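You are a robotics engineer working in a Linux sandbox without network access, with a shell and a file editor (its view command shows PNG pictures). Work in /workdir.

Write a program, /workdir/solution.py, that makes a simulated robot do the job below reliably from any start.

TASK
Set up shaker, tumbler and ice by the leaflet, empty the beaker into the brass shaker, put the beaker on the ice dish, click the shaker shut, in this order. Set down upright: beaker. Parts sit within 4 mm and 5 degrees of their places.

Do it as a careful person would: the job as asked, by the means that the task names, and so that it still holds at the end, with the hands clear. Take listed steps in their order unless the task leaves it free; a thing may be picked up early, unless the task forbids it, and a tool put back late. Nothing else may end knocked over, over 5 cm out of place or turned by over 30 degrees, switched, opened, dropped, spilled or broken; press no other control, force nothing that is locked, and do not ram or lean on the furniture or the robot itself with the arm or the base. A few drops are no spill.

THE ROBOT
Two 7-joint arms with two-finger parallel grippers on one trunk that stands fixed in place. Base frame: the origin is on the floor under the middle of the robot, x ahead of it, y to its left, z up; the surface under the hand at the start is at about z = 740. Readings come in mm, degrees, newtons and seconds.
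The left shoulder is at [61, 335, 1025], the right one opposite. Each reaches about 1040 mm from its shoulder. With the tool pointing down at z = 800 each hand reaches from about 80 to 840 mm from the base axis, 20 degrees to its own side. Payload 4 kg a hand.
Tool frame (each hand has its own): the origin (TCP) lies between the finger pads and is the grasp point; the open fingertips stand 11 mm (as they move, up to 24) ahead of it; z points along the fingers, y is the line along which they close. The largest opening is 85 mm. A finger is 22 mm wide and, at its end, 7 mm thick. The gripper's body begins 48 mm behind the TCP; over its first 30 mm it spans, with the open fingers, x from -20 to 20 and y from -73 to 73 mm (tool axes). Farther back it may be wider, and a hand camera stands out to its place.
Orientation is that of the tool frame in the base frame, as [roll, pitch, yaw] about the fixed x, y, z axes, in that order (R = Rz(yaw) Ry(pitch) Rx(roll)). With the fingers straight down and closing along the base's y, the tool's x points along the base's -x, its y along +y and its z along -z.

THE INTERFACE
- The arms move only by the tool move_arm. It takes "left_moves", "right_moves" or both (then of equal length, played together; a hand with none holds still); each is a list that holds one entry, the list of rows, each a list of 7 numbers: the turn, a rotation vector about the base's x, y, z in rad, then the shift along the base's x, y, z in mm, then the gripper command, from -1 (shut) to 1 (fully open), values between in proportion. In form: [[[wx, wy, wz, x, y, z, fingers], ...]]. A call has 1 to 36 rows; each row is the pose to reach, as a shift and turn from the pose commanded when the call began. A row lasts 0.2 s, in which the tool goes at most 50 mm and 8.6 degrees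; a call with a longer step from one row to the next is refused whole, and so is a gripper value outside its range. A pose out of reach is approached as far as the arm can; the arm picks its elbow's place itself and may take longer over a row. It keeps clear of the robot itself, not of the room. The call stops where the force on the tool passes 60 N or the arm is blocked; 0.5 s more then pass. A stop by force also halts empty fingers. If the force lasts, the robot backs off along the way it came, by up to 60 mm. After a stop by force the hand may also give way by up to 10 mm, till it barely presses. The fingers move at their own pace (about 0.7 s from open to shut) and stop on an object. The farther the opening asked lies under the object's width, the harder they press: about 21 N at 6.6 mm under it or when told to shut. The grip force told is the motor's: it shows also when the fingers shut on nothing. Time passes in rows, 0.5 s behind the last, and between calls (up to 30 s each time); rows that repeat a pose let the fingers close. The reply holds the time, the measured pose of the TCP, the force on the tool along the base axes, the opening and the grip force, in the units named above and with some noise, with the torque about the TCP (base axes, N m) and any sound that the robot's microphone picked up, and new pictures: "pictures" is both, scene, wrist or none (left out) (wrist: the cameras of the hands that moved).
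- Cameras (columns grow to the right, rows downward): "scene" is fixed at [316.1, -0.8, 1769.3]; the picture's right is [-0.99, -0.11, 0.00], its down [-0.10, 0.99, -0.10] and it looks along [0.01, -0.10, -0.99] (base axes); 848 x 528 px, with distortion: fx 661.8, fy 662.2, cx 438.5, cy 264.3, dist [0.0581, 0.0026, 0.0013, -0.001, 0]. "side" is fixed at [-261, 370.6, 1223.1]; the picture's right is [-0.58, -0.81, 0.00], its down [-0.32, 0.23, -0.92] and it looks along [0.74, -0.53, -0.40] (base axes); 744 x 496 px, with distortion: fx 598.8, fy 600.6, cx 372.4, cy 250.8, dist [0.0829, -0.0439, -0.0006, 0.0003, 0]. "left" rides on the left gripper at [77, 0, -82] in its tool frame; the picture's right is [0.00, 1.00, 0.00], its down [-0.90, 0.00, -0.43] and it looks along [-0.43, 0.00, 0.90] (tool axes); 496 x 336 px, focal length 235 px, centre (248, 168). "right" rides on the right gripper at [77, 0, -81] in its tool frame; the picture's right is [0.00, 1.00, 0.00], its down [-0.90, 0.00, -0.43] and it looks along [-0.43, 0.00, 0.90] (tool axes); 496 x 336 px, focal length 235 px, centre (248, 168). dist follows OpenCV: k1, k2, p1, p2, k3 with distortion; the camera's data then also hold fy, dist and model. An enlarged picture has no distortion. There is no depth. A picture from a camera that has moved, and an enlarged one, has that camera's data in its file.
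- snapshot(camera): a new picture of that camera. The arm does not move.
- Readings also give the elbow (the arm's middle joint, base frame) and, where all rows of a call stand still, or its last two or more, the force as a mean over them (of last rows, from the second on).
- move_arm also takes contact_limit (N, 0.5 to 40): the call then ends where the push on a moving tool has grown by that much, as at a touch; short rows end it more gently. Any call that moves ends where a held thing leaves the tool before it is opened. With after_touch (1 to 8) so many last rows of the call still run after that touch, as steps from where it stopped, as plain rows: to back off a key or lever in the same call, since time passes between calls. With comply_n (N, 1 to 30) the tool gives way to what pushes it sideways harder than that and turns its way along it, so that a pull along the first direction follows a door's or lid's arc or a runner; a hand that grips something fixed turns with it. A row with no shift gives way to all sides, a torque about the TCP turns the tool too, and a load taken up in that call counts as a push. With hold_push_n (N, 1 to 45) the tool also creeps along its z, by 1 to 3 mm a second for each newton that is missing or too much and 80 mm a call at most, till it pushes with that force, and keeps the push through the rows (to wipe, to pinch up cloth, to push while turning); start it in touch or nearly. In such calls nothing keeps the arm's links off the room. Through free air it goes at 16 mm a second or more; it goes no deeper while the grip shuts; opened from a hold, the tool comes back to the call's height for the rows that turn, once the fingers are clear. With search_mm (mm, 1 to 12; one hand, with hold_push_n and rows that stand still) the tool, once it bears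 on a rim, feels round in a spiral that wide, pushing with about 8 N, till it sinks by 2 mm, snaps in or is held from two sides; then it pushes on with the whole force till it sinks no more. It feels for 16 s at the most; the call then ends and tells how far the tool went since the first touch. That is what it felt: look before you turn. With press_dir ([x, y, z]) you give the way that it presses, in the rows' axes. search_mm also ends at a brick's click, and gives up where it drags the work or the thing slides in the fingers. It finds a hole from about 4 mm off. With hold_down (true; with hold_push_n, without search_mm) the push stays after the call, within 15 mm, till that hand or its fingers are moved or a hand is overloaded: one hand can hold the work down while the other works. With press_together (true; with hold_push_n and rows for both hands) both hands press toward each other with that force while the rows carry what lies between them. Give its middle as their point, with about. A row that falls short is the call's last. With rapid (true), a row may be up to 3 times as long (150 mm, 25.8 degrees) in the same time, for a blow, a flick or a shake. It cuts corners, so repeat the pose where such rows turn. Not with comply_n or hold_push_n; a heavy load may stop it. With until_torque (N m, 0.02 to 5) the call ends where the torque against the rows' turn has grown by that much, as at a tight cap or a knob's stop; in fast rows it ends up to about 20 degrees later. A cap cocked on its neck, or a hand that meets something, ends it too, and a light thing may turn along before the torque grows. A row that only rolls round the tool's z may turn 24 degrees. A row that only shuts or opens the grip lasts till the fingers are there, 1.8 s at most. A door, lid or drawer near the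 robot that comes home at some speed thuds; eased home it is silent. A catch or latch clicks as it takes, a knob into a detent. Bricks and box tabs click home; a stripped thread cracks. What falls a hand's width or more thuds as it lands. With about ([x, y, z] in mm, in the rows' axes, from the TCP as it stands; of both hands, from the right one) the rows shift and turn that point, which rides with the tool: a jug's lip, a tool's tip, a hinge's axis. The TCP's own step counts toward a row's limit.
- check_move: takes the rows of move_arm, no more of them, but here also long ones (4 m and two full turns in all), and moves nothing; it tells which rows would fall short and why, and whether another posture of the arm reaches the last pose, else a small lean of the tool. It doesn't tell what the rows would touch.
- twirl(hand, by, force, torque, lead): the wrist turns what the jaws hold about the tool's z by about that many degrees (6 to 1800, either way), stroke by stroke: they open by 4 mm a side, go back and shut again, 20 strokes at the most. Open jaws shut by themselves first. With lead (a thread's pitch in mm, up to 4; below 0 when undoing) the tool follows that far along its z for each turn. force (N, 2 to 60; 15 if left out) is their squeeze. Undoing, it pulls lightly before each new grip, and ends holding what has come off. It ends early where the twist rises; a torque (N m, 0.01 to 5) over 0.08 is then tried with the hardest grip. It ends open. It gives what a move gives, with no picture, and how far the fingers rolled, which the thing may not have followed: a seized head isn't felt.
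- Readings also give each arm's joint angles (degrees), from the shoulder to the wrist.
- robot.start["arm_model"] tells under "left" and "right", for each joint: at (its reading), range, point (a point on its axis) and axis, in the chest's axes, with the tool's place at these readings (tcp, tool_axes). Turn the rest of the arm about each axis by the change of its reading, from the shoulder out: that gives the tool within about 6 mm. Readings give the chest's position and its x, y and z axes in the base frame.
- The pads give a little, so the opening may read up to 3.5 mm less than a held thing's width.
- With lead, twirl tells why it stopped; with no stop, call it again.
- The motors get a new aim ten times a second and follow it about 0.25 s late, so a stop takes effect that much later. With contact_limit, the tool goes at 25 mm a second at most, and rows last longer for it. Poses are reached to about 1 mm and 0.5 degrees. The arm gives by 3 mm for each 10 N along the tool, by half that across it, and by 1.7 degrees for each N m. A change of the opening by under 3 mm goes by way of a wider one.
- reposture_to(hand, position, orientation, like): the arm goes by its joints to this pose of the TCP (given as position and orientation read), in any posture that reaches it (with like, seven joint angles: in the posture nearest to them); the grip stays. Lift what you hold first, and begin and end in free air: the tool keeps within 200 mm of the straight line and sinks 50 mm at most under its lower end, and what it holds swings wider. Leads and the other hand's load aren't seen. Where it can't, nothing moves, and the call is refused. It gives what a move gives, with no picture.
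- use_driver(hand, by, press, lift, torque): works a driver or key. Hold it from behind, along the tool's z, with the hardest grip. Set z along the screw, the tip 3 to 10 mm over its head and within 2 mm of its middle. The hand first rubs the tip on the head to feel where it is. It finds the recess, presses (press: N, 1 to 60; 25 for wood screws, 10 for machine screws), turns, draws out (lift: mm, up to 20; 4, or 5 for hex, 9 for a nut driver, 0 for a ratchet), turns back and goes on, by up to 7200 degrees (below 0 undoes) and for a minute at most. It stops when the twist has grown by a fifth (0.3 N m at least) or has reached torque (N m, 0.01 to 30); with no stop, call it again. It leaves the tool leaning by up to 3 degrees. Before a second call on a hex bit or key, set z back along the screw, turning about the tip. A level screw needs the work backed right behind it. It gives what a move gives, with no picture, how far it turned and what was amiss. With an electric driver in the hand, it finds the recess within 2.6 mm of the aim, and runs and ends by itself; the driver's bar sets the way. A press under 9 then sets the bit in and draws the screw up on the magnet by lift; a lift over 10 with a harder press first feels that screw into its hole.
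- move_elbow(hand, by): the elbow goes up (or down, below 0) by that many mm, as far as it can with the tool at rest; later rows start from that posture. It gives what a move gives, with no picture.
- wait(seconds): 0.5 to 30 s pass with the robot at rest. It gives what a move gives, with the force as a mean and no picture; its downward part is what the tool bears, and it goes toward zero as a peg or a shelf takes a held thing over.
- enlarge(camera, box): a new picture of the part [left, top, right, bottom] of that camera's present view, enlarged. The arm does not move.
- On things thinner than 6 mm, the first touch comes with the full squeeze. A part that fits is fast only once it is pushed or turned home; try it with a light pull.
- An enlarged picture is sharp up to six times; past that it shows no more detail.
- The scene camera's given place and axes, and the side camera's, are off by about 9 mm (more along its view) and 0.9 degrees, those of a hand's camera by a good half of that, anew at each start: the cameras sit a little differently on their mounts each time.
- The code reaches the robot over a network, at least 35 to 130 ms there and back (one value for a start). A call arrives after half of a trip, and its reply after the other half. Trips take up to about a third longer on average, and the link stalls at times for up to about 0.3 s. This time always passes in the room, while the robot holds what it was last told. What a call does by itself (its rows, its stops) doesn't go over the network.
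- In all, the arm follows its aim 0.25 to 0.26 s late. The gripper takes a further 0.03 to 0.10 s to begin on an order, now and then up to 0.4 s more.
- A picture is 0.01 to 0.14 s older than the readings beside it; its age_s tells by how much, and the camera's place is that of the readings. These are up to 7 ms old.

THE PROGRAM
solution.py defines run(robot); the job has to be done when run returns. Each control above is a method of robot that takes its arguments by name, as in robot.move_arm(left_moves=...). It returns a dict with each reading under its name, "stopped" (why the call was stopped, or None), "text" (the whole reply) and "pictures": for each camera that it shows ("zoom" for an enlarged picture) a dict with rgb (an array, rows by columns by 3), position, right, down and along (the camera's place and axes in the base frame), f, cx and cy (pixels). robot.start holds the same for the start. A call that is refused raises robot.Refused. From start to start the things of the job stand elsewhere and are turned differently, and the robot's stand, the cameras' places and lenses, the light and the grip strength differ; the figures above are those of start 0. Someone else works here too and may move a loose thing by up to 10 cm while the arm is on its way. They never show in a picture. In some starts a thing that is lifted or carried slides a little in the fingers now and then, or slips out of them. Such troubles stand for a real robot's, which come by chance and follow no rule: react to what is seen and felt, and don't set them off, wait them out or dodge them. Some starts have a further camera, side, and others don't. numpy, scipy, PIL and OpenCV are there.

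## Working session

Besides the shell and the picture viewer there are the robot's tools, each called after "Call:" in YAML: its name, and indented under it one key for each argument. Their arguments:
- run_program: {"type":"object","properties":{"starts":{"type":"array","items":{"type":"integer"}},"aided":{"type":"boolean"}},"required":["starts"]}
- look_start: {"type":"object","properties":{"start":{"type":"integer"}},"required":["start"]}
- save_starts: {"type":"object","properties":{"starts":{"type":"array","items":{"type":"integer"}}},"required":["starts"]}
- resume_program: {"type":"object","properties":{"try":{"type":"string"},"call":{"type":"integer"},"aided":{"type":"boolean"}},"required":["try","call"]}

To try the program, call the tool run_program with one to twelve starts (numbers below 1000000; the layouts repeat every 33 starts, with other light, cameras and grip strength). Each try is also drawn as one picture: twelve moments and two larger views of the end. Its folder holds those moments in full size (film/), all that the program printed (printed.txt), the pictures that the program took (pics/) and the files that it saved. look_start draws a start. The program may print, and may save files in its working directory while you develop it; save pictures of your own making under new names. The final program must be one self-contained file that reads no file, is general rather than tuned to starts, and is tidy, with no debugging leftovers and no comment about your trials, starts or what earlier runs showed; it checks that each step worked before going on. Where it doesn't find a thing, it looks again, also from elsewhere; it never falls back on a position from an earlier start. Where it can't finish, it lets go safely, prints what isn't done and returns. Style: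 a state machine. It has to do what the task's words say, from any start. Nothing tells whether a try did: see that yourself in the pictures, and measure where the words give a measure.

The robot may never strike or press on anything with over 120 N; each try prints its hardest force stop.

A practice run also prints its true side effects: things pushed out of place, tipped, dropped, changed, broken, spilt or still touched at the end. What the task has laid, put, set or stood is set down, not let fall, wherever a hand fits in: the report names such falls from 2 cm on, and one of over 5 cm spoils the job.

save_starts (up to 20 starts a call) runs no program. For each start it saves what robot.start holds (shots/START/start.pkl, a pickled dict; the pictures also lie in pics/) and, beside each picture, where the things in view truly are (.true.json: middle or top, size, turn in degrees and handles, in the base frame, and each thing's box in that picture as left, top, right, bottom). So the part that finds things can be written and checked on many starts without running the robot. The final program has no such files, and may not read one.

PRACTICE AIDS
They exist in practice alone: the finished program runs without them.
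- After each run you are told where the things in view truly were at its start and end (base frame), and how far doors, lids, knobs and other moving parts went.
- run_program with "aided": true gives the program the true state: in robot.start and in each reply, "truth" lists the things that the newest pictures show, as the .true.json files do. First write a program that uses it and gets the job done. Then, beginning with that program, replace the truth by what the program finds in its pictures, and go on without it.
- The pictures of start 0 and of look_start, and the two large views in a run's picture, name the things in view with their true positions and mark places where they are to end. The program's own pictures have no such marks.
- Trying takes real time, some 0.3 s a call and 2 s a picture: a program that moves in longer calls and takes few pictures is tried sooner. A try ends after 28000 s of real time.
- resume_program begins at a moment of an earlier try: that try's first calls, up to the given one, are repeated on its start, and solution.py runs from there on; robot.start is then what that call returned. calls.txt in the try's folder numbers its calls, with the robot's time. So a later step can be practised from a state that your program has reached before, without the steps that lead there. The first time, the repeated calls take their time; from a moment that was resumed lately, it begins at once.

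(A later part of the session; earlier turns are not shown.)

Call:
run_program:
  starts: [66,69,71,82,88,91,95,98]
  aided: true

```text
start 66: the program ran to its end; ended at 617 s after 396 calls; force stops 0; side effects: none; picture: runs/027_start66/film.png
truly, at the start (base frame, mm): brass shaker middle [547.0, -8.0, 798.0], turned 24.0 degrees; low tumbler middle [433.0, -392.0, 786.0], turned -104.0 degrees; big ice cube middle [305.0, 170.0, 772.0], turned -3.0 degrees; big ice cube middle [305.0, 108.0, 772.0], turned 4.0 degrees; big ice cube middle [305.0, 46.0, 772.0], turned -1.0 degrees; beaker middle [454.0, 150.0, 806.0], turned -16.0 degrees; ice dish middle [305.0, 108.0, 754.0], turned -90.0 degrees; strainer insert middle [497.0, -149.0, 759.0], turned 28.0 degrees; domed shaker lid middle [316.0, -300.0, 779.0], turned -90.0 degrees; shaker cap middle [214.0, -158.0, 752.0], turned 29.0 degrees; slate stand middle [368.0, -120.0, 760.0], turned -90.0 degrees; shaker board middle [368.0, -120.0, 745.0], turned -90.0 degrees; leaflet middle [705.0, -106.0, 873.0], turned -80.0 degrees
truly, at the end (base frame, mm): brass shaker middle [369.0, -70.0, 817.0], turned 125.0 degrees; low tumbler middle [367.0, -175.0, 794.0], turned -104.0 degrees; big ice cube middle [367.0, -174.0, 784.0], turned 0.0 degrees; big ice cube middle [365.0, -76.0, 817.0], turned 0.0 degrees; big ice cube middle [365.0, -75.0, 780.0], turned 0.0 degrees; beaker middle [307.0, 107.0, 810.0], turned -32.0 degrees; ice dish middle [305.0, 108.0, 754.0], turned -90.0 degrees; strainer insert middle [369.0, -70.0, 882.0], turned 31.0 degrees; domed shaker lid middle [369.0, -70.0, 896.0], turned -90.0 degrees; shaker cap middle [369.0, -70.0, 919.0],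 turned 28.0 degrees
Trouble: the dish is not at its place
Trouble: there is no room to handle the dish
The job is done. real 748 mem 355

start 69: the program ran to its end; ended at 565 s after 370 calls; force stops 0; side effects: none; picture: runs/027_start69/film.png
truly, at the start (base frame, mm): brass shaker middle [645.0, 126.0, 777.0], turned -90.0 degrees; low tumbler middle [594.0, -229.0, 782.0], turned 24.0 degrees; big ice cube middle [405.0, 220.0, 772.0], turned -3.0 degrees; big ice cube middle [405.0, 158.0, 772.0], turned 4.0 degrees; big ice cube middle [405.0, 96.0, 772.0], turned -1.0 degrees; beaker middle [496.0, 235.0, 806.0], turned -109.0 degrees; ice dish middle [405.0, 158.0, 754.0], turned -90.0 degrees; strainer insert middle [522.0, -392.0, 763.0], turned 104.0 degrees; domed shaker lid middle [326.0, -160.0, 774.0], turned 54.0 degrees; shaker cap middle [350.0, -333.0, 758.0], turned -36.0 degrees; slate stand middle [468.0, -70.0, 760.0], turned -90.0 degrees; shaker board middle [468.0, -70.0, 745.0], turned -90.0 degrees
truly, at the end (base frame, mm): brass shaker middle [470.0, -22.0, 817.0], turned 105.0 degrees; low tumbler middle [469.0, -124.0, 794.0], turned 19.0 degrees; big ice cube middle [470.0, -123.0, 784.0], turned 91.0 degrees; big ice cube middle [470.0, -21.0, 817.0], turned 0.0 degrees; big ice cube middle [471.0, -22.0, 780.0], turned 0.0 degrees; beaker middle [403.0, 157.0, 810.0], turned -109.0 degrees; ice dish middle [405.0, 158.0, 754.0], turned -90.0 degrees; strainer insert middle [470.0, -22.0, 882.0], turned 104.0 degrees; domed shaker lid middle [470.0, -22.0, 896.0], turned 50.0 degrees; shaker cap middle [470.0, -22.0, 919.0], turned -32.0 degrees
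Trouble: the lid slipped out of the fingers
The job is done. real 711 mem 355

start 71: the program ran to its end; ended at 656 s after 425 calls; force stops 0; side effects: none; picture: runs/027_start71/film.png
truly, at the start (base frame, mm): brass shaker middle [619.0, 143.0, 777.0], turned 106.0 degrees; low tumbler middle [573.0, -270.0, 776.0], turned 57.0 degrees; big ice cube middle [355.0, 220.0, 772.0], turned -3.0 degrees; big ice cube middle [355.0, 158.0, 772.0], turned 4.0 degrees; big ice cube middle [355.0, 96.0, 772.0], turned -1.0 degrees; beaker middle [487.0, 258.0, 806.0], turned -175.0 degrees; ice dish middle [355.0, 158.0, 754.0], turned -90.0 degrees; strainer insert middle [543.0, -412.0, 759.0], turned 43.0 degrees; domed shaker lid middle [544.0, -157.0, 776.0], turned -99.0 degrees; shaker cap middle [414.0, -399.0, 762.0], turned 38.0 degrees; slate stand middle [418.0, -70.0, 760.0], turned -90.0 degrees; shaker board middle [418.0, -70.0, 745.0], turned -90.0 degrees; leaflet middle [742.0, -122.0, 873.0], turned -88.0 degrees
truly, at the end (base frame, mm): brass shaker middle [419.0, -23.0, 817.0], turned 32.0 degrees; low tumbler middle [417.0, -123.0, 794.0], turned 58.0 degrees; big ice cube middle [418.0, -122.0, 784.0], turned 0.0 degrees; big ice cube middle [419.0, -24.0, 817.0], turned 0.0 degrees; big ice cube middle [421.0, -24.0, 780.0], turned 0.0 degrees; beaker middle [353.0, 159.0, 810.0], turned 101.0 degrees; ice dish middle [355.0, 158.0, 754.0], turned -90.0 degrees; strainer insert middle [419.0, -23.0, 882.0], turned 62.0 degrees; domed shaker lid middle [419.0, -23.0, 896.0], turned -95.0 degrees; shaker cap middle [419.0, -23.0, 919.0], turned 36.0 degrees
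Trouble: there is no way to pour from this grip
Trouble: the lid does not sit in the fingers as it should
Trouble: the lid slipped out of the fingers
The job is done. real 821 mem 355

start 82: the program ran to its end; ended at 571 s after 416 calls; force stops 0; side effects: none; picture: runs/027_start82/film.png
truly, at the start (base frame, mm): brass shaker middle [684.0, -87.0, 777.0], turned -98.0 degrees; low tumbler middle [656.0, -154.0, 781.0], turned 171.0 degrees; big ice cube middle [455.0, 170.0, 768.0], turned -3.0 degrees; big ice cube middle [455.0, 108.0, 768.0], turned 4.0 degrees; big ice cube middle [455.0, 46.0, 768.0], turned -1.0 degrees; beaker middle [607.0, 174.0, 806.0], turned -176.0 degrees; ice dish middle [522.0, 77.0, 754.0], turned -88.0 degrees; strainer insert middle [483.0, -493.0, 753.0], turned 28.0 degrees; domed shaker lid middle [389.0, -141.0, 776.0], turned -84.0 degrees; shaker cap middle [657.0, -350.0, 752.0], turned 23.0 degrees; slate stand middle [518.0, -120.0, 760.0], turned -90.0 degrees
truly, at the end (base frame, mm): brass shaker middle [519.0, -72.0, 817.0], turned -69.0 degrees; low tumbler middle [518.0, -175.0, 794.0], turned -167.0 degrees; big ice cube middle [518.0, -175.0, 784.0], turned -2.0 degrees; big ice cube middle [521.0, -69.0, 817.0], turned 1.0 degrees; big ice cube middle [521.0, -71.0, 780.0], turned 1.0 degrees; beaker middle [520.0, 110.0, 810.0], turned -174.0 degrees; ice dish middle [522.0, 77.0, 754.0], turned -88.0 degrees; strainer insert middle [519.0, -72.0, 882.0], turned 29.0 degrees; domed shaker lid middle [519.0, -72.0, 896.0], turned -84.0 degrees; shaker cap middle [519.0, -72.0, 919.0], turned 23.0 degrees
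Trouble: the tumbler is not where it was
Trouble: the tumbler is not where it was
Trouble: the tumbler is not where it was
Trouble: the tumbler is not where it was
The job is done. real 751 mem 355

start 88: the program ran to its end; ended at 666 s after 406 calls; force stops 0; side effects: none; picture: runs/027_start88/film.png
truly, at the start (base frame, mm): brass shaker middle [592.0, 204.0, 802.0], turned -139.0 degrees; low tumbler middle [540.0, -73.0, 783.0], turned -115.0 degrees; big ice cube middle [355.0, 320.0, 772.0], turned -3.0 degrees; big ice cube middle [355.0, 258.0, 772.0], turned 4.0 degrees; big ice cube middle [355.0, 196.0, 772.0], turned -1.0 degrees; beaker middle [470.0, 405.0, 796.0], turned 136.0 degrees; ice dish middle [355.0, 258.0, 754.0], turned -90.0 degrees; strainer insert middle [282.0, -168.0, 759.0], turned 122.0 degrees; domed shaker lid middle [356.0, -337.0, 774.0], turned -153.0 degrees; shaker cap middle [285.0, -53.0, 752.0], turned 41.0 degrees; slate stand middle [418.0, 30.0, 760.0], turned -90.0 degrees; shaker board middle [418.0, 30.0, 745.0], turned -90.0 degrees
truly, at the end (base frame, mm): brass shaker middle [418.0, 78.0, 817.0], turned 72.0 degrees; low tumbler middle [417.0, -22.0, 794.0], turned -165.0 degrees; big ice cube middle [416.0, 73.0, 780.0], turned -1.0 degrees; big ice cube middle [416.0, -23.0, 784.0], turned -90.0 degrees; big ice cube middle [414.0, 72.0, 817.0], turned -1.0 degrees; beaker middle [354.0, 256.0, 810.0], turned 122.0 degrees; ice dish middle [355.0, 258.0, 754.0], turned -90.0 degrees; strainer insert middle [419.0, 78.0, 882.0], turned 119.0 degrees; domed shaker lid middle [418.0, 78.0, 896.0], turned -143.0 degrees; shaker cap middle [418.0, 78.0, 919.0], turned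 -3.0 degrees
Trouble: the cube sits askew in the fingers
The job is done. real 773 mem 355

start 91: the program ran to its end; ended at 571 s after 374 calls; force stops 0; side effects: none; picture: runs/027_start91/film.png
truly, at the start (base frame, mm): brass shaker middle [634.0, -19.0, 777.0], turned 84.0 degrees; low tumbler middle [421.0, -274.0, 786.0], turned -10.0 degrees; big ice cube middle [405.0, 170.0, 772.0], turned -3.0 degrees; big ice cube middle [405.0, 108.0, 772.0], turned 4.0 degrees; big ice cube middle [405.0, 46.0, 772.0], turned -1.0 degrees; beaker middle [607.0, 189.0, 796.0], turned 149.0 degrees; ice dish middle [405.0, 108.0, 754.0], turned -90.0 degrees; strainer insert middle [550.0, -459.0, 762.0], turned 50.0 degrees; domed shaker lid middle [334.0, -95.0, 775.0], turned -10.0 degrees; shaker cap middle [610.0, -202.0, 752.0], turned -74.0 degrees; slate stand middle [468.0, -120.0, 760.0], turned -90.0 degrees; shaker board middle [468.0, -120.0, 745.0], turned -90.0 degrees
truly, at the end (base frame, mm): brass shaker middle [469.0, -71.0, 817.0], turned -134.0 degrees; low tumbler middle [468.0, -172.0, 794.0], turned -10.0 degrees; big ice cube middle [467.0, -173.0, 784.0], turned 0.0 degrees; big ice cube middle [470.0, -71.0, 817.0], turned 0.0 degrees; big ice cube middle [469.0, -70.0, 780.0], turned 0.0 degrees; beaker middle [402.0, 106.0, 810.0], turned 135.0 degrees; ice dish middle [405.0, 108.0, 754.0], turned -90.0 degrees; strainer insert middle [469.0, -70.0, 882.0], turned 64.0 degrees; domed shaker lid middle [469.0, -71.0, 896.0], turned -11.0 degrees; shaker cap middle [469.0, -71.0, 919.0], turned -77.0 degrees
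Trouble: there is no room to set the strainer down
The job is done. real 711 mem 356

start 95: the program ran to its end; ended at 568 s after 392 calls; force stops 0; side effects: none; picture: runs/027_start95/film.png
truly, at the start (base frame, mm): brass shaker middle [612.0, 2.0, 777.0], turned 116.0 degrees; low tumbler middle [516.0, -258.0, 786.0], turned 176.0 degrees; big ice cube middle [356.0, 124.0, 768.0], turned 2.0 degrees; big ice cube middle [358.0, 84.0, 768.0], turned -8.0 degrees; big ice cube middle [363.0, 25.0, 772.0], turned -31.0 degrees; beaker middle [512.0, 153.0, 806.0], turned 148.0 degrees; ice dish middle [342.0, 18.0, 754.0], turned -5.0 degrees; strainer insert middle [453.0, -515.0, 760.0], turned -106.0 degrees; domed shaker lid middle [280.0, -324.0, 775.0], turned 82.0 degrees; shaker cap middle [296.0, -225.0, 758.0], turned -147.0 degrees; slate stand middle [418.0, -170.0, 760.0], turned -90.0 degrees; shaker board middle [418.0, -170.0, 745.0], turned -90.0 degrees; leaflet middle [754.0, -181.0, 873.0], turned -107.0 degrees
truly, at the end (base frame, mm): brass shaker middle [418.0, -122.0, 817.0], turned 53.0 degrees; low tumbler middle [418.0, -223.0, 794.0], turned 131.0 degrees; big ice cube middle [417.0, -124.0, 817.0], turned 0.0 degrees; big ice cube middle [418.0, -221.0, 784.0], turned 1.0 degrees; big ice cube middle [417.0, -122.0, 780.0], turned 0.0 degrees; beaker middle [342.0, 19.0, 810.0], turned 128.0 degrees; ice dish middle [342.0, 18.0, 754.0], turned -5.0 degrees; strainer insert middle [419.0, -122.0, 882.0], turned -101.0 degrees; domed shaker lid middle [418.0, -122.0, 896.0], turned 82.0 degrees; shaker cap middle [418.0, -122.0, 919.0], turned 171.0 degrees
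Trouble: the strainer slipped out of the fingers
The job is done. real 743 mem 356

start 98: the program ran to its end; ended at 338 s after 264 calls; force stops 0; side effects: none; picture: runs/027_start98/film.png
truly, at the start (base frame, mm): brass shaker middle [723.0, 69.0, 777.0], turned 89.0 degrees; low tumbler middle [648.0, -182.0, 781.0], turned -135.0 degrees; big ice cube middle [455.0, 170.0, 772.0], turned -3.0 degrees; big ice cube middle [455.0, 108.0, 772.0], turned 4.0 degrees; big ice cube middle [455.0, 46.0, 772.0], turned -1.0 degrees; beaker middle [615.0, 245.0, 796.0], turned 65.0 degrees; ice dish middle [455.0, 108.0, 754.0], turned -90.0 degrees; strainer insert middle [395.0, -173.0, 760.0], turned -13.0 degrees; domed shaker lid middle [604.0, -337.0, 779.0], turned -80.0 degrees; shaker cap middle [435.0, -393.0, 762.0], turned 24.0 degrees; slate stand middle [518.0, -120.0, 760.0], turned -90.0 degrees; shaker board middle [518.0, -120.0, 745.0], turned -90.0 degrees
truly, at the end (base frame, mm): brass shaker middle [723.0, 69.0, 777.0], turned 89.0 degrees; low tumbler middle [517.0, -174.0, 794.0], turned -136.0 degrees; big ice cube middle [455.0, 170.0, 772.0], turned -3.0 degrees; big ice cube middle [455.0, 108.0, 772.0], turned 4.0 degrees; big ice cube middle [455.0, 46.0, 772.0], turned -1.0 degrees; beaker middle [615.0, 245.0, 796.0], turned 65.0 degrees; ice dish middle [455.0, 108.0, 754.0], turned -90.0 degrees; strainer insert middle [395.0, -173.0, 760.0], turned -13.0 degrees; domed shaker lid middle [604.0, -337.0, 779.0], turned -80.0 degrees; shaker cap middle [435.0, -393.0, 762.0], turned 24.0 degrees
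Trouble: the arm cannot rise
Trouble: there is no room to handle the shaker
Trouble: there is no room to handle the shaker
Trouble: the arm cannot rise
Trouble: there is no room to handle the shaker
Trouble: there is no clear way
Not done: the shaker in the large well; the first cube in the shaker;  real 414 mem 355
```

```bash
cd /workdir && cat runs/027_start98/log.txt | cut -c1-420; echo; grep -v -E "held|base (sh|tu|li|st)|down|reposture" runs/027_start82/log.txt | cut -c1-520
```

```text
   check: left hand would fall short: row 8, 9, 10 (row 8: joint 6, 7 at its end (1 is at the shoulder); short by 27.0 mm and 137.0 degrees; another posture of 
   reposture left
   check: right hand would fall short: row 7, 8, 9, 10 (row 7: joint 6, 7 at its end (1 is at the shoulder); short by 11.0 mm and 109.0 degrees; another posture
   reposture right
calib right [-3.2  1.4 -0.2] [ 0.5 -0.2 -0.5] [ 518.6 -120.3  750. ] 90.13
calib left [-2.4 -1.1 -2.1] [-0.3  0.1  0.3] [ 517.9 -120.   750. ] 89.96
[81s #82] stock stand 1.00 [ 518. -120.  760.] t0 | leaflet 0.60 [ 795. -202.  806.] t0 | dish 0.75 [456. 107. 754.] t0 | shaker 0.54 [724.  68. 777.] t87 | beaker 0.64 [615. 245. 796.] t0 | lid 0.58 [ 605. -337.  779.] t0 | strainer 0.68 [ 395. -173.  759.] t11 | tumbler 0.64 [ 648. -182.  781.] t12 | cap 0.55 [ 436. -393.  762.] t0 | cube 1 0.54 [456. 108. 772.] t0 | cube 2 0.51 [455.  46. 772.] t0 | cube 3 0.46 [4
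[111s #91] ice [(0.57, 'err[0.6 0.5 0.5] t0/0 y-0'), (0.56, 'err[0.2 0.1 0.5] t0/0 y1'), (0.53, 'err[ 0.6 -0.7  0.5] t0/0 y1')]
[121s #93] choose tumbler right grip [ 0.  0. 47.] head -0 lean 12
  #96 hover 0.60 moved [-1.1 -0.3 -0. ] err[-0.7 -0.2  0.2] t12/12
  #101 held 0.65 w64.5 prior err[-0.7 -0.5  0.1] t12/12 fit err[-0.4 -0.9 -2. ] t12/12
  #104 held 0.71 w64.5 prior err[ 0.4 -0.1 -2.1] t0/0 fit err[ 0.6  0.6 -1.7] t0/0
     base stand 0.49 [-0.3 -0.2  0. ] err[-0.4 -0.2  0. ] t0/0
  #108 down [ 0.6  0.9 -1.4] head 0 miss 0 [-0.6  0.7  0.3]
   reposture right
[162s #118]  check 0.70 off [ 0.5  0.4 -0. ] err[ 1.1  0.3 -0.4] t0/0 free 0.75 err[ 0.6 -0.1 -0.3] t1/0
Done: the tumbler in the small well
Trouble: there is no room to handle the shaker
[183s #138] stock stand 1.00 [ 518. -120.  760.] t0 | leaflet 0.60 [ 795. -202.  806.] t0 | dish 0.75 [456. 107. 754.] t0 | beaker 0.64 [615. 245. 796.] t0 | lid 0.58 [ 605. -337.  779.] t0 | strainer 0.68 [ 395. -173.  759.] t11 | cap 0.55 [ 436. -393.  762.] t0 | cube 1 0.57 [456. 109. 772.] t0 | cube 2 0.56 [455.  46. 772.] t0 | cube 3 0.53 [456. 169. 773.] t0 | shaker 0.53 [724.  69. 776.] t86
Trouble: there is no room to handle the shaker
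[202s #156] stock stand 1.00 [ 518. -120.  760.] t0 | leaflet 0.60 [ 795. -202.  806.] t0 | dish 0.75 [456. 107. 754.] t0 | beaker 0.64 [615. 245. 796.] t0 | lid 0.58 [ 605. -337.  779.] t0 | strainer 0.68 [ 395. -173.  759.] t11 | cap 0.55 [ 436. -393.  762.] t0 | cube 1 0.57 [456. 109. 772.] t0 | cube 2 0.56 [455.  46. 772.] t0 | cube 3 0.53 [456. 169. 773.] t0 | shaker 0.52 [724.  69. 777.] t86
[202s #156] choose shaker left grip [ 0.  0. 60.] head -3 lean 30
  #159 hover 0.56 moved [0.2 0.4 0. ] err[ 1.4 -0.4 -0.2] t86/87
Trouble: the arm cannot rise
   reposture left
[232s #181] stock stand 1.00 [ 518. -120.  760.] t0 | leaflet 0.60 [ 795. -202.  806.] t0 | dish 0.75 [456. 107. 754.] t0 | beaker 0.64 [615. 245. 796.] t0 | lid 0.58 [ 605. -337.  779.] t0 | strainer 0.68 [ 395. -173.  759.] t11 | cap 0.55 [ 436. -393.  762.] t0 | cube 1 0.57 [456. 109. 772.] t0 | cube 2 0.56 [455.  46. 772.] t0 | cube 3 0.53 [456. 169. 773.] t0 | shaker 0.52 [724.  69. 776.] t86
Trouble: there is no room to handle the shaker
[252s #199] stock stand 1.00 [ 518. -120.  760.] t0 | leaflet 0.60 [ 795. -202.  806.] t0 | dish 0.75 [456. 107. 754.] t0 | beaker 0.64 [615. 245. 796.] t0 | lid 0.58 [ 605. -337.  779.] t0 | strainer 0.68 [ 395. -173.  759.] t11 | cap 0.55 [ 436. -393.  762.] t0 | cube 1 0.57 [456. 109. 772.] t0 | cube 2 0.56 [455.  46. 772.] t0 | cube 3 0.53 [456. 169. 773.] t0 | shaker 0.50 [724.  69. 776.] t87
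Trouble: there is no room to handle the shaker
[272s #217] stock stand 1.00 [ 518. -120.  760.] t0 | leaflet 0.60 [ 795. -202.  806.] t0 | dish 0.75 [456. 107. 754.] t0 | beaker 0.64 [615. 245. 796.] t0 | lid 0.58 [ 605. -337.  779.] t0 | strainer 0.68 [ 395. -173.  759.] t11 | cap 0.55 [ 436. -393.  762.] t0 | cube 1 0.57 [456. 109. 772.] t0 | cube 2 0.56 [455.  46. 772.] t0 | cube 3 0.53 [456. 169. 773.] t0 | shaker 0.52 [724.  69. 777.] t86
[272s #217] choose shaker left grip [ 0.  0. 60.] head -3 lean 30
  #220 hover 0.58 moved [-0.1  0.6  0. ] err[ 1.3 -0.  -0.2] t86/87
Trouble: the arm cannot rise
   reposture left
[302s #242] stock stand 1.00 [ 518. -120.  760.] t0 | leaflet 0.60 [ 795. -202.  806.] t0 | dish 0.75 [456. 107. 754.] t0 | beaker 0.64 [615. 245. 796.] t0 | lid 0.58 [ 605. -337.  779.] t0 | strainer 0.68 [ 395. -173.  759.] t11 | cap 0.55 [ 436. -393.  762.] t0 | cube 1 0.57 [456. 109. 772.] t0 | cube 2 0.56 [455.  46. 772.] t0 | cube 3 0.53 [456. 169. 773.] t0 | shaker 0.50 [724.  69. 777.] t86
Trouble: there is no room to handle the shaker
[322s #260] stock stand 1.00 [ 518. -120.  760.] t0 | leaflet 0.60 [ 795. -202.  806.] t0 | dish 0.75 [456. 107. 754.] t0 | beaker 0.64 [615. 245. 796.] t0 | lid 0.58 [ 605. -337.  779.] t0 | strainer 0.68 [ 395. -173.  759.] t11 | cap 0.55 [ 436. -393.  762.] t0 | cube 1 0.57 [456. 109. 772.] t0 | cube 2 0.56 [455.  46. 772.] t0 | cube 3 0.53 [456. 169. 773.] t0 | shaker 0.52 [724.  69. 777.] t86
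[322s #260] choose shaker left grip [ 0.  0. 60.] head -3 lean 30
   reposture left
Trouble: there is no clear way
Not done: the shaker in the large well; the first cube in the shaker; the second cube in the shaker; the third cube in the tumbler; the ice dish lying level; the beaker emptied into the shaker and stood on the dish; the strainer in the shaker; the lid clicked on; the cap clicked on

   check: left hand would fall short: row 8, 9, 10 (row 8: joint 6, 7 at its end (1 is at the shoulder); short by 25.0 mm and 138.0 degrees; another posture of 
   check: right hand would fall short: row 7, 8, 9, 10 (row 7: joint 6, 7 at its end (1 is at the shoulder); short by 13.0 mm and 106.0 degrees; another posture
calib right [-4.4 -1.4  4.8] [0.3 0.1 0.3] [ 517.8 -119.3  750. ] 90.17
calib left [-6.2  0.2  3.8] [-0.4  0.   0.7] [ 517.5 -120.6  750. ] 90.01
[76s #82] stock stand 1.00 [ 518. -121.  760.] t0 | leaflet 0.30 [ 815. -125.  806.] t0 | dish 0.44 [520. 113. 755.] t0 | shaker 0.52 [684. -87. 778.] t87 | beaker 0.61 [607. 174. 806.] t0 | lid 0.62 [ 389. -141.  776.] t9 | strainer 0.66 [ 483. -493.  753.] t0 | tumbler 0.63 [ 656. -154.  782.] t10 | cap 0.61 [ 656. -350.  752.] t0 | cube 1 0.52 [455.  46. 768.] t0 | cube 2 0.48 [456. 109. 768.] t0 | cube 3 0.41 [455. 169. 768.] t0
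[105s #91] ice [(0.51, 'err[-0.2  0.   0.5] t0/0 y2'), (0.48, 'err[0.7 0.3 0.5] t0/0 y0'), (0.47, 'err[-0.2 -1.1  0.5] t0/0 y-1')]
[116s #93] choose tumbler right grip [ 0.  0. 47.] head 60 lean 10
  #96 hover 0.21 moved [ 0.9  1.1 -0. ] err[0.5 1.  0.6] t10/10
Trouble: the tumbler is not where it was
[133s #114] stock stand 1.00 [ 518. -121.  760.] t0 | leaflet 0.30 [ 815. -125.  806.] t0 | dish 0.44 [520. 113. 755.] t0 | shaker 0.52 [684. -87. 778.] t87 | beaker 0.61 [607. 174. 806.] t0 | lid 0.62 [ 389. -141.  776.] t9 | strainer 0.66 [ 483. -493.  753.] t0 | cap 0.61 [ 656. -350.  752.] t0 | cube 1 0.51 [455.  46. 768.] t0 | cube 2 0.48 [456. 108. 768.] t0 | cube 3 0.47 [455. 169. 768.] t0 | tumbler 0.67 [ 656. -154.  781.] t10
[133s #114] choose tumbler right grip [ 0.  0. 47.] head 59 lean 10
  #117 hover 0.21 moved [0.3 1.  0. ] err[ 0.6  0.8 -0.5] t10/10
Trouble: the tumbler is not where it was
[150s #135] stock stand 1.00 [ 518. -121.  760.] t0 | leaflet 0.30 [ 815. -125.  806.] t0 | dish 0.44 [520. 113. 755.] t0 | shaker 0.52 [684. -87. 778.] t87 | beaker 0.61 [607. 174. 806.] t0 | lid 0.62 [ 389. -141.  776.] t9 | strainer 0.66 [ 483. -493.  753.] t0 | cap 0.61 [ 656. -350.  752.] t0 | cube 1 0.51 [455.  46. 768.] t0 | cube 2 0.48 [456. 108. 768.] t0 | cube 3 0.47 [455. 169. 768.] t0 | tumbler 0.67 [ 656. -154.  780.] t10
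[150s #135] choose tumbler right grip [ 0.  0. 47.] head 60 lean 10
  #138 hover 0.21 moved [0.1 0.2 0. ] err[ 0.3  0.1 -0.9] t10/10
Trouble: the tumbler is not where it was
[167s #156] stock stand 1.00 [ 518. -121.  760.] t0 | leaflet 0.30 [ 815. -125.  806.] t0 | dish 0.44 [520. 113. 755.] t0 | shaker 0.52 [684. -87. 778.] t87 | beaker 0.61 [607. 174. 806.] t0 | lid 0.62 [ 389. -141.  776.] t9 | strainer 0.66 [ 483. -493.  753.] t0 | cap 0.61 [ 656. -350.  752.] t0 | cube 1 0.51 [455.  46. 768.] t0 | cube 2 0.48 [456. 108. 768.] t0 | cube 3 0.47 [455. 169. 768.] t0 | tumbler 0.67 [ 656. -154.  781.] t10
[167s #156] choose tumbler right grip [ 0.  0. 47.] head 59 lean 10
  #159 hover 0.21 moved [ 0.5  0.8 -0. ] err[ 0.8  0.6 -0.1] t10/10
Trouble: the tumbler is not where it was
[186s #177] stock stand 1.00 [ 518. -121.  760.] t0 | leaflet 0.30 [ 815. -125.  806.] t0 | dish 0.44 [520. 113. 755.] t0 | shaker 0.52 [684. -87. 778.] t87 | beaker 0.61 [607. 174. 806.] t0 | lid 0.62 [ 389. -141.  776.] t9 | strainer 0.66 [ 483. -493.  753.] t0 | cap 0.61 [ 656. -350.  752.] t0 | cube 1 0.51 [455.  46. 768.] t0 | cube 2 0.48 [456. 108. 768.] t0 | cube 3 0.47 [455. 169. 768.] t0 | tumbler 0.67 [ 656. -154.  781.] t9
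[186s #177] choose tumbler right grip [ 0.  0. 50.] head 60 lean 17
  #180 hover 0.50 moved [ 1.2  4.  -0. ] err[ 1.   2.1 -0.3] t9/10
[230s #202]  check 0.71 off [ 0.3 -0.6 -0. ] err[ 0.2  0.6 -0.4] t0/0 free 0.75 err[-0.3  1.2 -0.3] t1/0
Done: the tumbler in the small well
[230s #202] choose shaker right grip [-3.8  0.  63.4] head -19 lean 29
  #205 hover 0.53 moved [-0.1  0.6 -0. ] err[-0.1  0.3  0.7] t87/87
  #208 hover 0.57 moved [-0.   0.4 -0. ] err[-0.1 -0.   0.7] t87/87
[270s #228]  check 0.54 off [1.1 0.2 0. ] err[ 0.   0.5 -0.5] t0/0 free 0.59 err[-1.3  0.2  0.6] t1/0
Done: the shaker in the large well
[270s #228] choose cube 1 right grip [ 0.  0. 47.] head 91 lean 0
  #231 hover 0.54 moved [-0.1  0.4 -0. ] err[-0.3  0.4  0.5] t0/0 y-0
[299s #250]  ice check [ 0.1  0.1 -0. ] rim 0.60 best 0.75 true [(0, 0, 780, 0)]
Done: the first cube in the shaker
[299s #250] choose cube 2 right grip [ 0.  0. 47.] head 94 lean 0
  #253 hover 0.56 moved [-0.4 -0.1  0. ] err[0.4 0.2 0.5] t0/0 y-1
[329s #272]  ice check [ 0.4  1.7 -0. ] rim 0.65 best 0.80 true [(1, 2, 817, 0), (0, 0, 780, 0)]
Done: the second cube in the shaker
[329s #272] choose cube 3 right grip [ 0.  0. 47.] head 86 lean 0
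  #275 hover 0.55 moved [0.7 1.2 0. ] err[0.5 0.1 0.5] t0/0 y1
[359s #294]  ice check [-0.2  0.1 -0. ] rim 0.79 best 0.53 true [(0, 0, 784, 0)]
Done: the third cube in the tumbler
[367s #300]  check 0.53 off [ 0.5 -2.5  0. ] err[-1.7 33.8  0.5] t0/0 free 0.50 err[-1.9 36.9 -0.7] t4/0
Done: the ice dish lying level
  pour 65 [[300. 300.  14.]]
[367s #300] choose beaker right grip [ 0.  0. 62.] head 30 lean 65
  #303 hover 0.67 moved [1.6 1.3 0. ] err[ 1.1  0.8 -0.4] t0/0
  #308 hover 0.56 moved [1.8 1.6 0. ] err[ 1.4  1.2 -0.4] t0/0
  pour 61 [[315. 290.  26.]]
     base dish 0.27 [0. 0. 0.] err[-1.7 33.8  0.5] t0/0
[456s #341]  check 0.76 off [-0.4  0.   0. ] err[-0.1  0.9 -0.3] t0/0 free 0.76 err[-0.1  0.9 -0.3] t0/0
Done: the beaker emptied into the shaker and stood on the dish
[456s #341] choose strainer right grip [ 0.  0. 35.] head -0 lean 0
  #344 hover 0.77 moved [-0.7 -0.1  0. ] err[-1.   0.2  0.5] t0/0
[490s #364]  check 0.74 off [ 0.9  0.2 -0. ] err[-0.1  0.4 -0.2] t0/0 free 0.74 err[-0.   0.4 -0.2] t0/0
Done: the strainer in the shaker
[490s #364] choose lid right grip [ 0.  0. 62.] head 75 lean 9
  #367 hover 0.56 moved [ 0.3 -0.2  0. ] err[ 0.   0.2 -0.3] t9/9
   #380  ['heard: snap'] [518.8 -73.  928.2] [-2.  -1.6 17.2] 39.1
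[528s #389]  check 0.54 off [-0.7  0.1  0. ] err[-0.2  0.7 -0.2] t0/0 free 0.56 err[-0.4  0.5  1.6] t0/0
Done: the lid clicked on
[528s #389] choose cap right grip [ 0.  0. 32.] head 0 lean 0
  #392 hover 0.69 moved [ 0.  -0.5  0. ] err[-0.5 -0.2 -0.2] t0/0
   #405 stopped in row 10 (right hand): TOUCH's line, as far along as  ['heard: snap'] [519.  -71.7 939.2] [-0.3  0.6  0.3] 46.8
[567s #414]  check 0.63 off [0.4 0.4 0. ] err[ 0.1  0.7 -0.3] t0/0 free 0.69 err[-0.2  0.6  1.2] t0/0
Done: the cap clicked on
The job is done.
```

```bash
cd /workdir && ls && ls src dev && wc -l src/*.py && ls -d tries/* 2>/dev/null | tail -30
```

```text
build.sh
data
dev
dump.py
m.py
mont.py
pics
runs
shots
solution.py
src
src_v1
start0
v
dev:
base.py
calls.py
hook.py
lib.py
mkp.py
res.py
show.py
sum.py
t1.py
t10.py
t11.py
t12.py
t13.py
t14.py
t15.py
t16.py
t17.py
t18.py
t19.py
t2.py
t20.py
t21.py
t22.py
t23.py
t24.py
t25.py
t26.py
t27.py
t28.py
t28b.py
t29.py
t3.py
t30.py
t31.py
t32.py
t33.py
t34.py
t35.py
t36.py
t37.py
t38.py
t39.py
t4.py
t40.py
t41.py
t42.py
t43.py
t44.py
t45.py
t46.py
t47.py
t5.py
t6.py
t7.py
t8.py
t9.py
t_kin.py
x1.py
x2.py
x3.py
x4.py
xb.py
xd.py
xl.py
xp.py
xq.py
xr.py
xs.py

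src:
00_head.py
10_arm.py
20_view.py
30_shapes.py
40_find.py
50_plan.py
60_hand.py
70_job.py
   119 src/00_head.py
   189 src/10_arm.py
   237 src/20_view.py
   296 src/30_shapes.py
   265 src/40_find.py
   164 src/50_plan.py
   270 src/60_hand.py
   528 src/70_job.py
  2068 total
```

```bash
cd /workdir && cat src/00_head.py src/10_arm.py
```

```text
"""Sets up a cocktail shaker by its leaflet, fills it from the beaker and clicks it shut.

Lengths are in mm, angles in degrees, forces in N; places are in the robot's base frame.
"""
from itertools import islice, product

import cv2
import numpy as np
from scipy.spatial.transform import Rotation

UP = np.array([0.0, 0.0, 1.0])
HANDS = ("left", "right")
TABLE = 740.0
FULL_OPENING = 85.0
WRIST = 310.0


class Trouble(Exception):
    """A step did not work out."""


# ---------------------------------------------------------------- geometry

def unit(v):
    v = np.asarray(v, float)
    return v / np.maximum(np.linalg.norm(v, axis=-1, keepdims=True), 1e-12)


def level(azimuth):
    """The level unit vector at this azimuth."""
    a = np.radians(azimuth)
    return np.array([np.cos(a), np.sin(a), 0.0])


def azimuth_of(v):
    return float(np.degrees(np.arctan2(v[1], v[0])))


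def angle_between(a, b):
    return float(np.degrees(np.arccos(np.clip(unit(a) @ unit(b), -1, 1))))


def wrap(angle, period=360.0):
    return (angle + period / 2) % period - period / 2


def turn(axis, angle):
    return Rotation.from_rotvec(unit(axis) * np.radians(angle)).as_matrix()


def rotvec(R):
    return Rotation.from_matrix(R).as_rotvec()


def swing(a, b):
    """The least turn that takes direction a to direction b."""
    axis = np.cross(a, b)
    if np.linalg.norm(axis) < 1e-9:
        return np.eye(3) if np.dot(a, b) > 0 else turn(np.cross(a, [0.3, 0.5, 0.8]), 180)
    return turn(axis, angle_between(a, b))


class Pose:
    """A place p and an orientation R."""

    def __init__(self, p=(0, 0, 0), R=None):
        self.p = np.array(p, float)
        self.R = np.eye(3) if R is None else np.array(R, float)

    def __matmul__(self, other):
        return Pose(self.p + self.R @ other.p, self.R @ other.R)

    def __call__(self, points):
        return np.asarray(points, float) @ self.R.T + self.p

    def local(self, points):
        return (np.asarray(points, float) - self.p) @ self.R

    def inverse(self):
        return Pose(-self.R.T @ self.p, self.R.T)

    def shifted(self, by):
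        return Pose(self.p + by, self.R)

    def at_height(self, z):
        return Pose([self.p[0], self.p[1], z], self.R)

    def turned(self, R, about):
        return Pose(about + R @ (self.p - about), R @ self.R)

    def towards(self, other, part):
        step = Rotation.from_rotvec(part * rotvec(other.R @ self.R.T)).as_matrix()
        return Pose(self.p + part * (other.p - self.p), step @ self.R)

    def gap(self, other):
        """Distance and angle to the other pose."""
        angle = np.degrees(np.linalg.norm(rotvec(other.R @ self.R.T)))
        return float(np.linalg.norm(other.p - self.p)), float(angle)

    @property
    def axis(self):
        return self.R[:, 2]

    @property
    def tilt(self):
        return angle_between(self.axis, UP)

    @property
    def yaw(self):
        return azimuth_of(self.R[:, 0])


def tool_axes(heading, lean=0.0):
    """Fingers down with the camera on the heading's side; lean swings them out that way."""
    h, t = level(heading), np.radians(lean)
    x, z = h * np.cos(t) + UP * np.sin(t), h * np.sin(t) - UP * np.cos(t)
    return np.column_stack([x, np.cross(z, x), z])


# ---------------------------------------------------------------- the arms

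class Kinematics:
    """One arm's joints, worked out for many postures at once."""

    EASY = np.array([0.0, 15.0, 0.0, 85.0, 0.0, 80.0, 0.0])

    def __init__(self, model, chest):
        self.at = np.array(model["at"], float)
        self.low, self.high = np.array(model["range"], float).T
        self.points = np.array(model["point"], float) + chest
        self.axes = unit(model["axis"])
        self.tcp = np.array(model["tcp"], float) + chest
        self.tool = np.array(model["tool_axes"], float).T
        self.cross = np.array([np.cross(np.eye(3), a) for a in self.axes])
        self.shoulder = self.points[1]

    def forward(self, q):
        """Tool places, tool axes, joint points and joint axes."""
        d = np.radians(q - self.at)
        R, t = np.tile(np.eye(3), (len(q), 1, 1)), np.zeros((len(q), 3))
        points, axes = [], []
        for i, K in enumerate(self.cross):
            points.append(R @ self.points[i] + t)
            axes.append(R @ self.axes[i])
            s, c = np.sin(d[:, i, None, None]), np.cos(d[:, i, None, None])
            R = R @ (np.eye(3) + s * K + (1 - c) * (K @ K))
            t = points[-1] - R @ self.points[i]
        return R @ self.tcp + t, R @ self.tool, np.stack(points, 1), np.stack(axes, 1)

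    def solve(self, q, p, R, rounds):
        """Postures near q for the tool poses (p, R), and by how much they miss."""
        middle, half = (self.high + self.low) / 2, (self.high - self.low) / 2
        for k in range(rounds + 1):
            tcp, tool, points, axes = self.forward(q)
            twist = Rotation.from_matrix(R @ tool.transpose(0, 2, 1)).as_rotvec()
            error = np.hstack([(p - tcp) / 300, twist])
            if k == rounds:
                return q, 300 * np.linalg.norm(error, axis=1)
            lever = np.cross(axes, tcp[:, None] - points) / 300
            J = np.concatenate([lever, axes], 2).transpose(0, 2, 1)
            Jt = J.transpose(0, 2, 1)
            pull = -0.4 * ((q - middle) / half) ** 5
            pull[:, :3] += np.cross(axes[:, :3], points[:, 3:4] - points[:, :3])[:, :, 2] / 3000
            rest = error - (J @ pull[:, :, None])[:, :, 0]
            step = pull + (Jt @ np.linalg.solve(J @ Jt + 4e-4 * np.eye(6), rest[:, :, None]))[:, :, 0]
            step /= np.maximum(1, np.abs(step).max(1, keepdims=True) / 0.35)
            q = np.clip(q + np.degrees(step), self.low, self.high)

    def margin(self, q, miss):
        """Degrees left to the nearest joint's end; below zero where the pose is missed."""
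        room = np.minimum(q - self.low, self.high - q)
        room[:, 3] = np.minimum(q[:, 3] - 14, 2 * (self.high[3] - q[:, 3]))
        room[:, 5] = np.minimum(room[:, 5], np.abs(q[:, 5]) + 3)
        return np.where(miss < 6, room.min(1), -miss)

    def follow(self, q, paths):
        """Runs along equally long lists of poses; gives last postures and least margins."""
        q = np.broadcast_to(q, (len(paths), 7)).astype(float)
        least = np.full(len(paths), np.inf)
        p0, R0 = self.forward(q)[:2]
        for k in range(len(paths[0])):
            p1, R1 = np.array([a[k].p for a in paths]), np.array([a[k].R for a in paths])
            twist = Rotation.from_matrix(R1 @ R0.transpose(0, 2, 1)).as_rotvec()
            far = max(np.linalg.norm(p1 - p0, axis=1).max() / 80, np.linalg.norm(twist, axis=1).max() / 0.3)
            steps = int(far) + 1
            for part in np.arange(1, steps + 1) / steps:
                R = Rotation.from_rotvec(part * twist).as_matrix() @ R0
                q, miss = self.solve(q, p0 + part * (p1 - p0), R, 4)
                least = np.minimum(least, self.margin(q, miss))
            p0, R0 = p1, R1
        return q, least

    def easy_postures(self, poses):
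        """For each pose the posture with the elbow up and the joints unwound, and its margin."""
        p, R = np.array([a.p for a in poses]), np.array([a.R for a in poses])
        q = np.tile(self.EASY, (len(poses), 1))
        out = p - WRIST * R[:, :, 2] - self.shoulder
        q[:, 0] = np.clip(np.degrees(np.arctan2(out[:, 1], out[:, 0])), -110, 110) * self.axes[0, 2]
        q, miss = self.solve(q, p, R, 30)
        return q, self.margin(q, miss)


class Arm:
    """Moves one arm through poses given in the base frame."""

    def __init__(self, link, side):
        self.link, self.side = link, side
        self.sign = 1 if side == "left" else -1
        start = link.robot.start
        self.kinematics = Kinematics(start["arm_model"][side], np.array(start["chest position"], float))
        self.aim = self.pose
        self.opening = FULL_OPENING

    def read(self, name):
        return np.array(self.link.reply[f"{self.side}_{name}"], float)

    @property
    def pose(self):
        R = Rotation.from_euler("xyz", self.read("orientation"), degrees=True).as_matrix()
        return Pose(self.read("position"), R)

    @property
    def joints(self):
        return self.read("joint angles")

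    @property
    def width(self):
        return float(self.read("grip_width"))

    @property
    def force(self):
        return self.read("wrist_force")

    def outward(self, point):
        """The azimuth at which the point lies from the shoulder."""
        return azimuth_of(point - self.kinematics.shoulder)

    def allowing_for_sag(self, pose):
        """What to aim at so that the tool gets to the pose, going by how it misses its present aim."""
        return Pose(pose.p + self.aim.p - self.pose.p, self.aim.R @ self.pose.R.T @ pose.R)

    def rows(self, poses):
        fingers = float(np.clip(2 * self.opening / FULL_OPENING - 1, -1, 1))
        rows = [[*map(float, rotvec(a.R @ self.aim.R.T)), *map(float, a.p - self.aim.p), fingers] for a in poses]
        return {f"{self.side}_moves": [rows]}

    def reaches(self, poses):
        """Whether the robot itself finds all these poses in reach, one after the other."""
        return "every row is in reach" in self.link.call("check_move", **self.rows(poses))["text"]

    def play(self, poses, **options):
        """One call with a row for each pose; tells why it stopped, if it did."""
        stopped = self.link.call("move_arm", **self.rows(poses), **options)["stopped"]
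        distance, angle = self.pose.gap(poses[-1])
        if distance > (20 if "contact_limit" in options else 8) or angle > 4:
            stopped = stopped or "the arm fell short"
        self.aim = self.pose if stopped else poses[-1]
        return stopped

    def move(self, *way, speed=220.0, spin=40.0, gently=False, rest=0, **options):
        """Goes along straight lines through the poses; gently, it eases in and out."""
        corners = [self.aim, *way]
        gaps = np.array([a.gap(b) for a, b in zip(corners, corners[1:])])
        times = np.concatenate([[0], np.cumsum(np.maximum(gaps[:, 0] / speed, gaps[:, 1] / spin) + 1e-6)])
        count = int(np.ceil(times[-1] / 0.2)) + (3 if gently else 0)
        pace = np.ones(count)
        if gently:
            pace = np.minimum(1, np.minimum(np.arange(1, count + 1), np.arange(count, 0, -1)) / 4)
        poses = []
        for t in times[-1] * np.cumsum(pace) / pace.sum():
            k = min(np.searchsorted(times, t), len(way)) - 1
            poses.append(corners[k].towards(corners[k + 1], min(1, (t - times[k]) / (times[k + 1] - times[k]))))
        poses += [way[-1]] * rest
        for first in range(0, len(poses), 36):
            stopped = self.play(poses[first:first + 36], **options)
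            if stopped:
                return stopped
        return None

    def set_fingers(self, opening):
        self.opening = opening
        self.play([self.aim])

    def reposture(self, pose, like):
        angles = Rotation.from_matrix(pose.R).as_euler("xyz", degrees=True)
        try:
            self.link.call("reposture_to", hand=self.side, position=pose.p.tolist(),
                           orientation=angles.tolist(), like=[float(a) for a in like])
        except self.link.robot.Refused:
            return False
        self.aim = self.pose
        return self.pose.gap(pose)[0] < 10


class Link:
    """Calls the robot, keeps its newest readings and counts the clicks it hears."""

    def __init__(self, robot):
        self.robot, self.reply, self.clicks = robot, robot.start, 0

    def call(self, name, **arguments):
        reply = getattr(self.robot, name)(**arguments)
        self.reply = {**self.reply, **reply}
        sounds = [line for line in reply.get("text", "").splitlines() if "heard" in line]
        self.clicks += any("snap" in line or "click" in line for line in sounds)
        return reply
```

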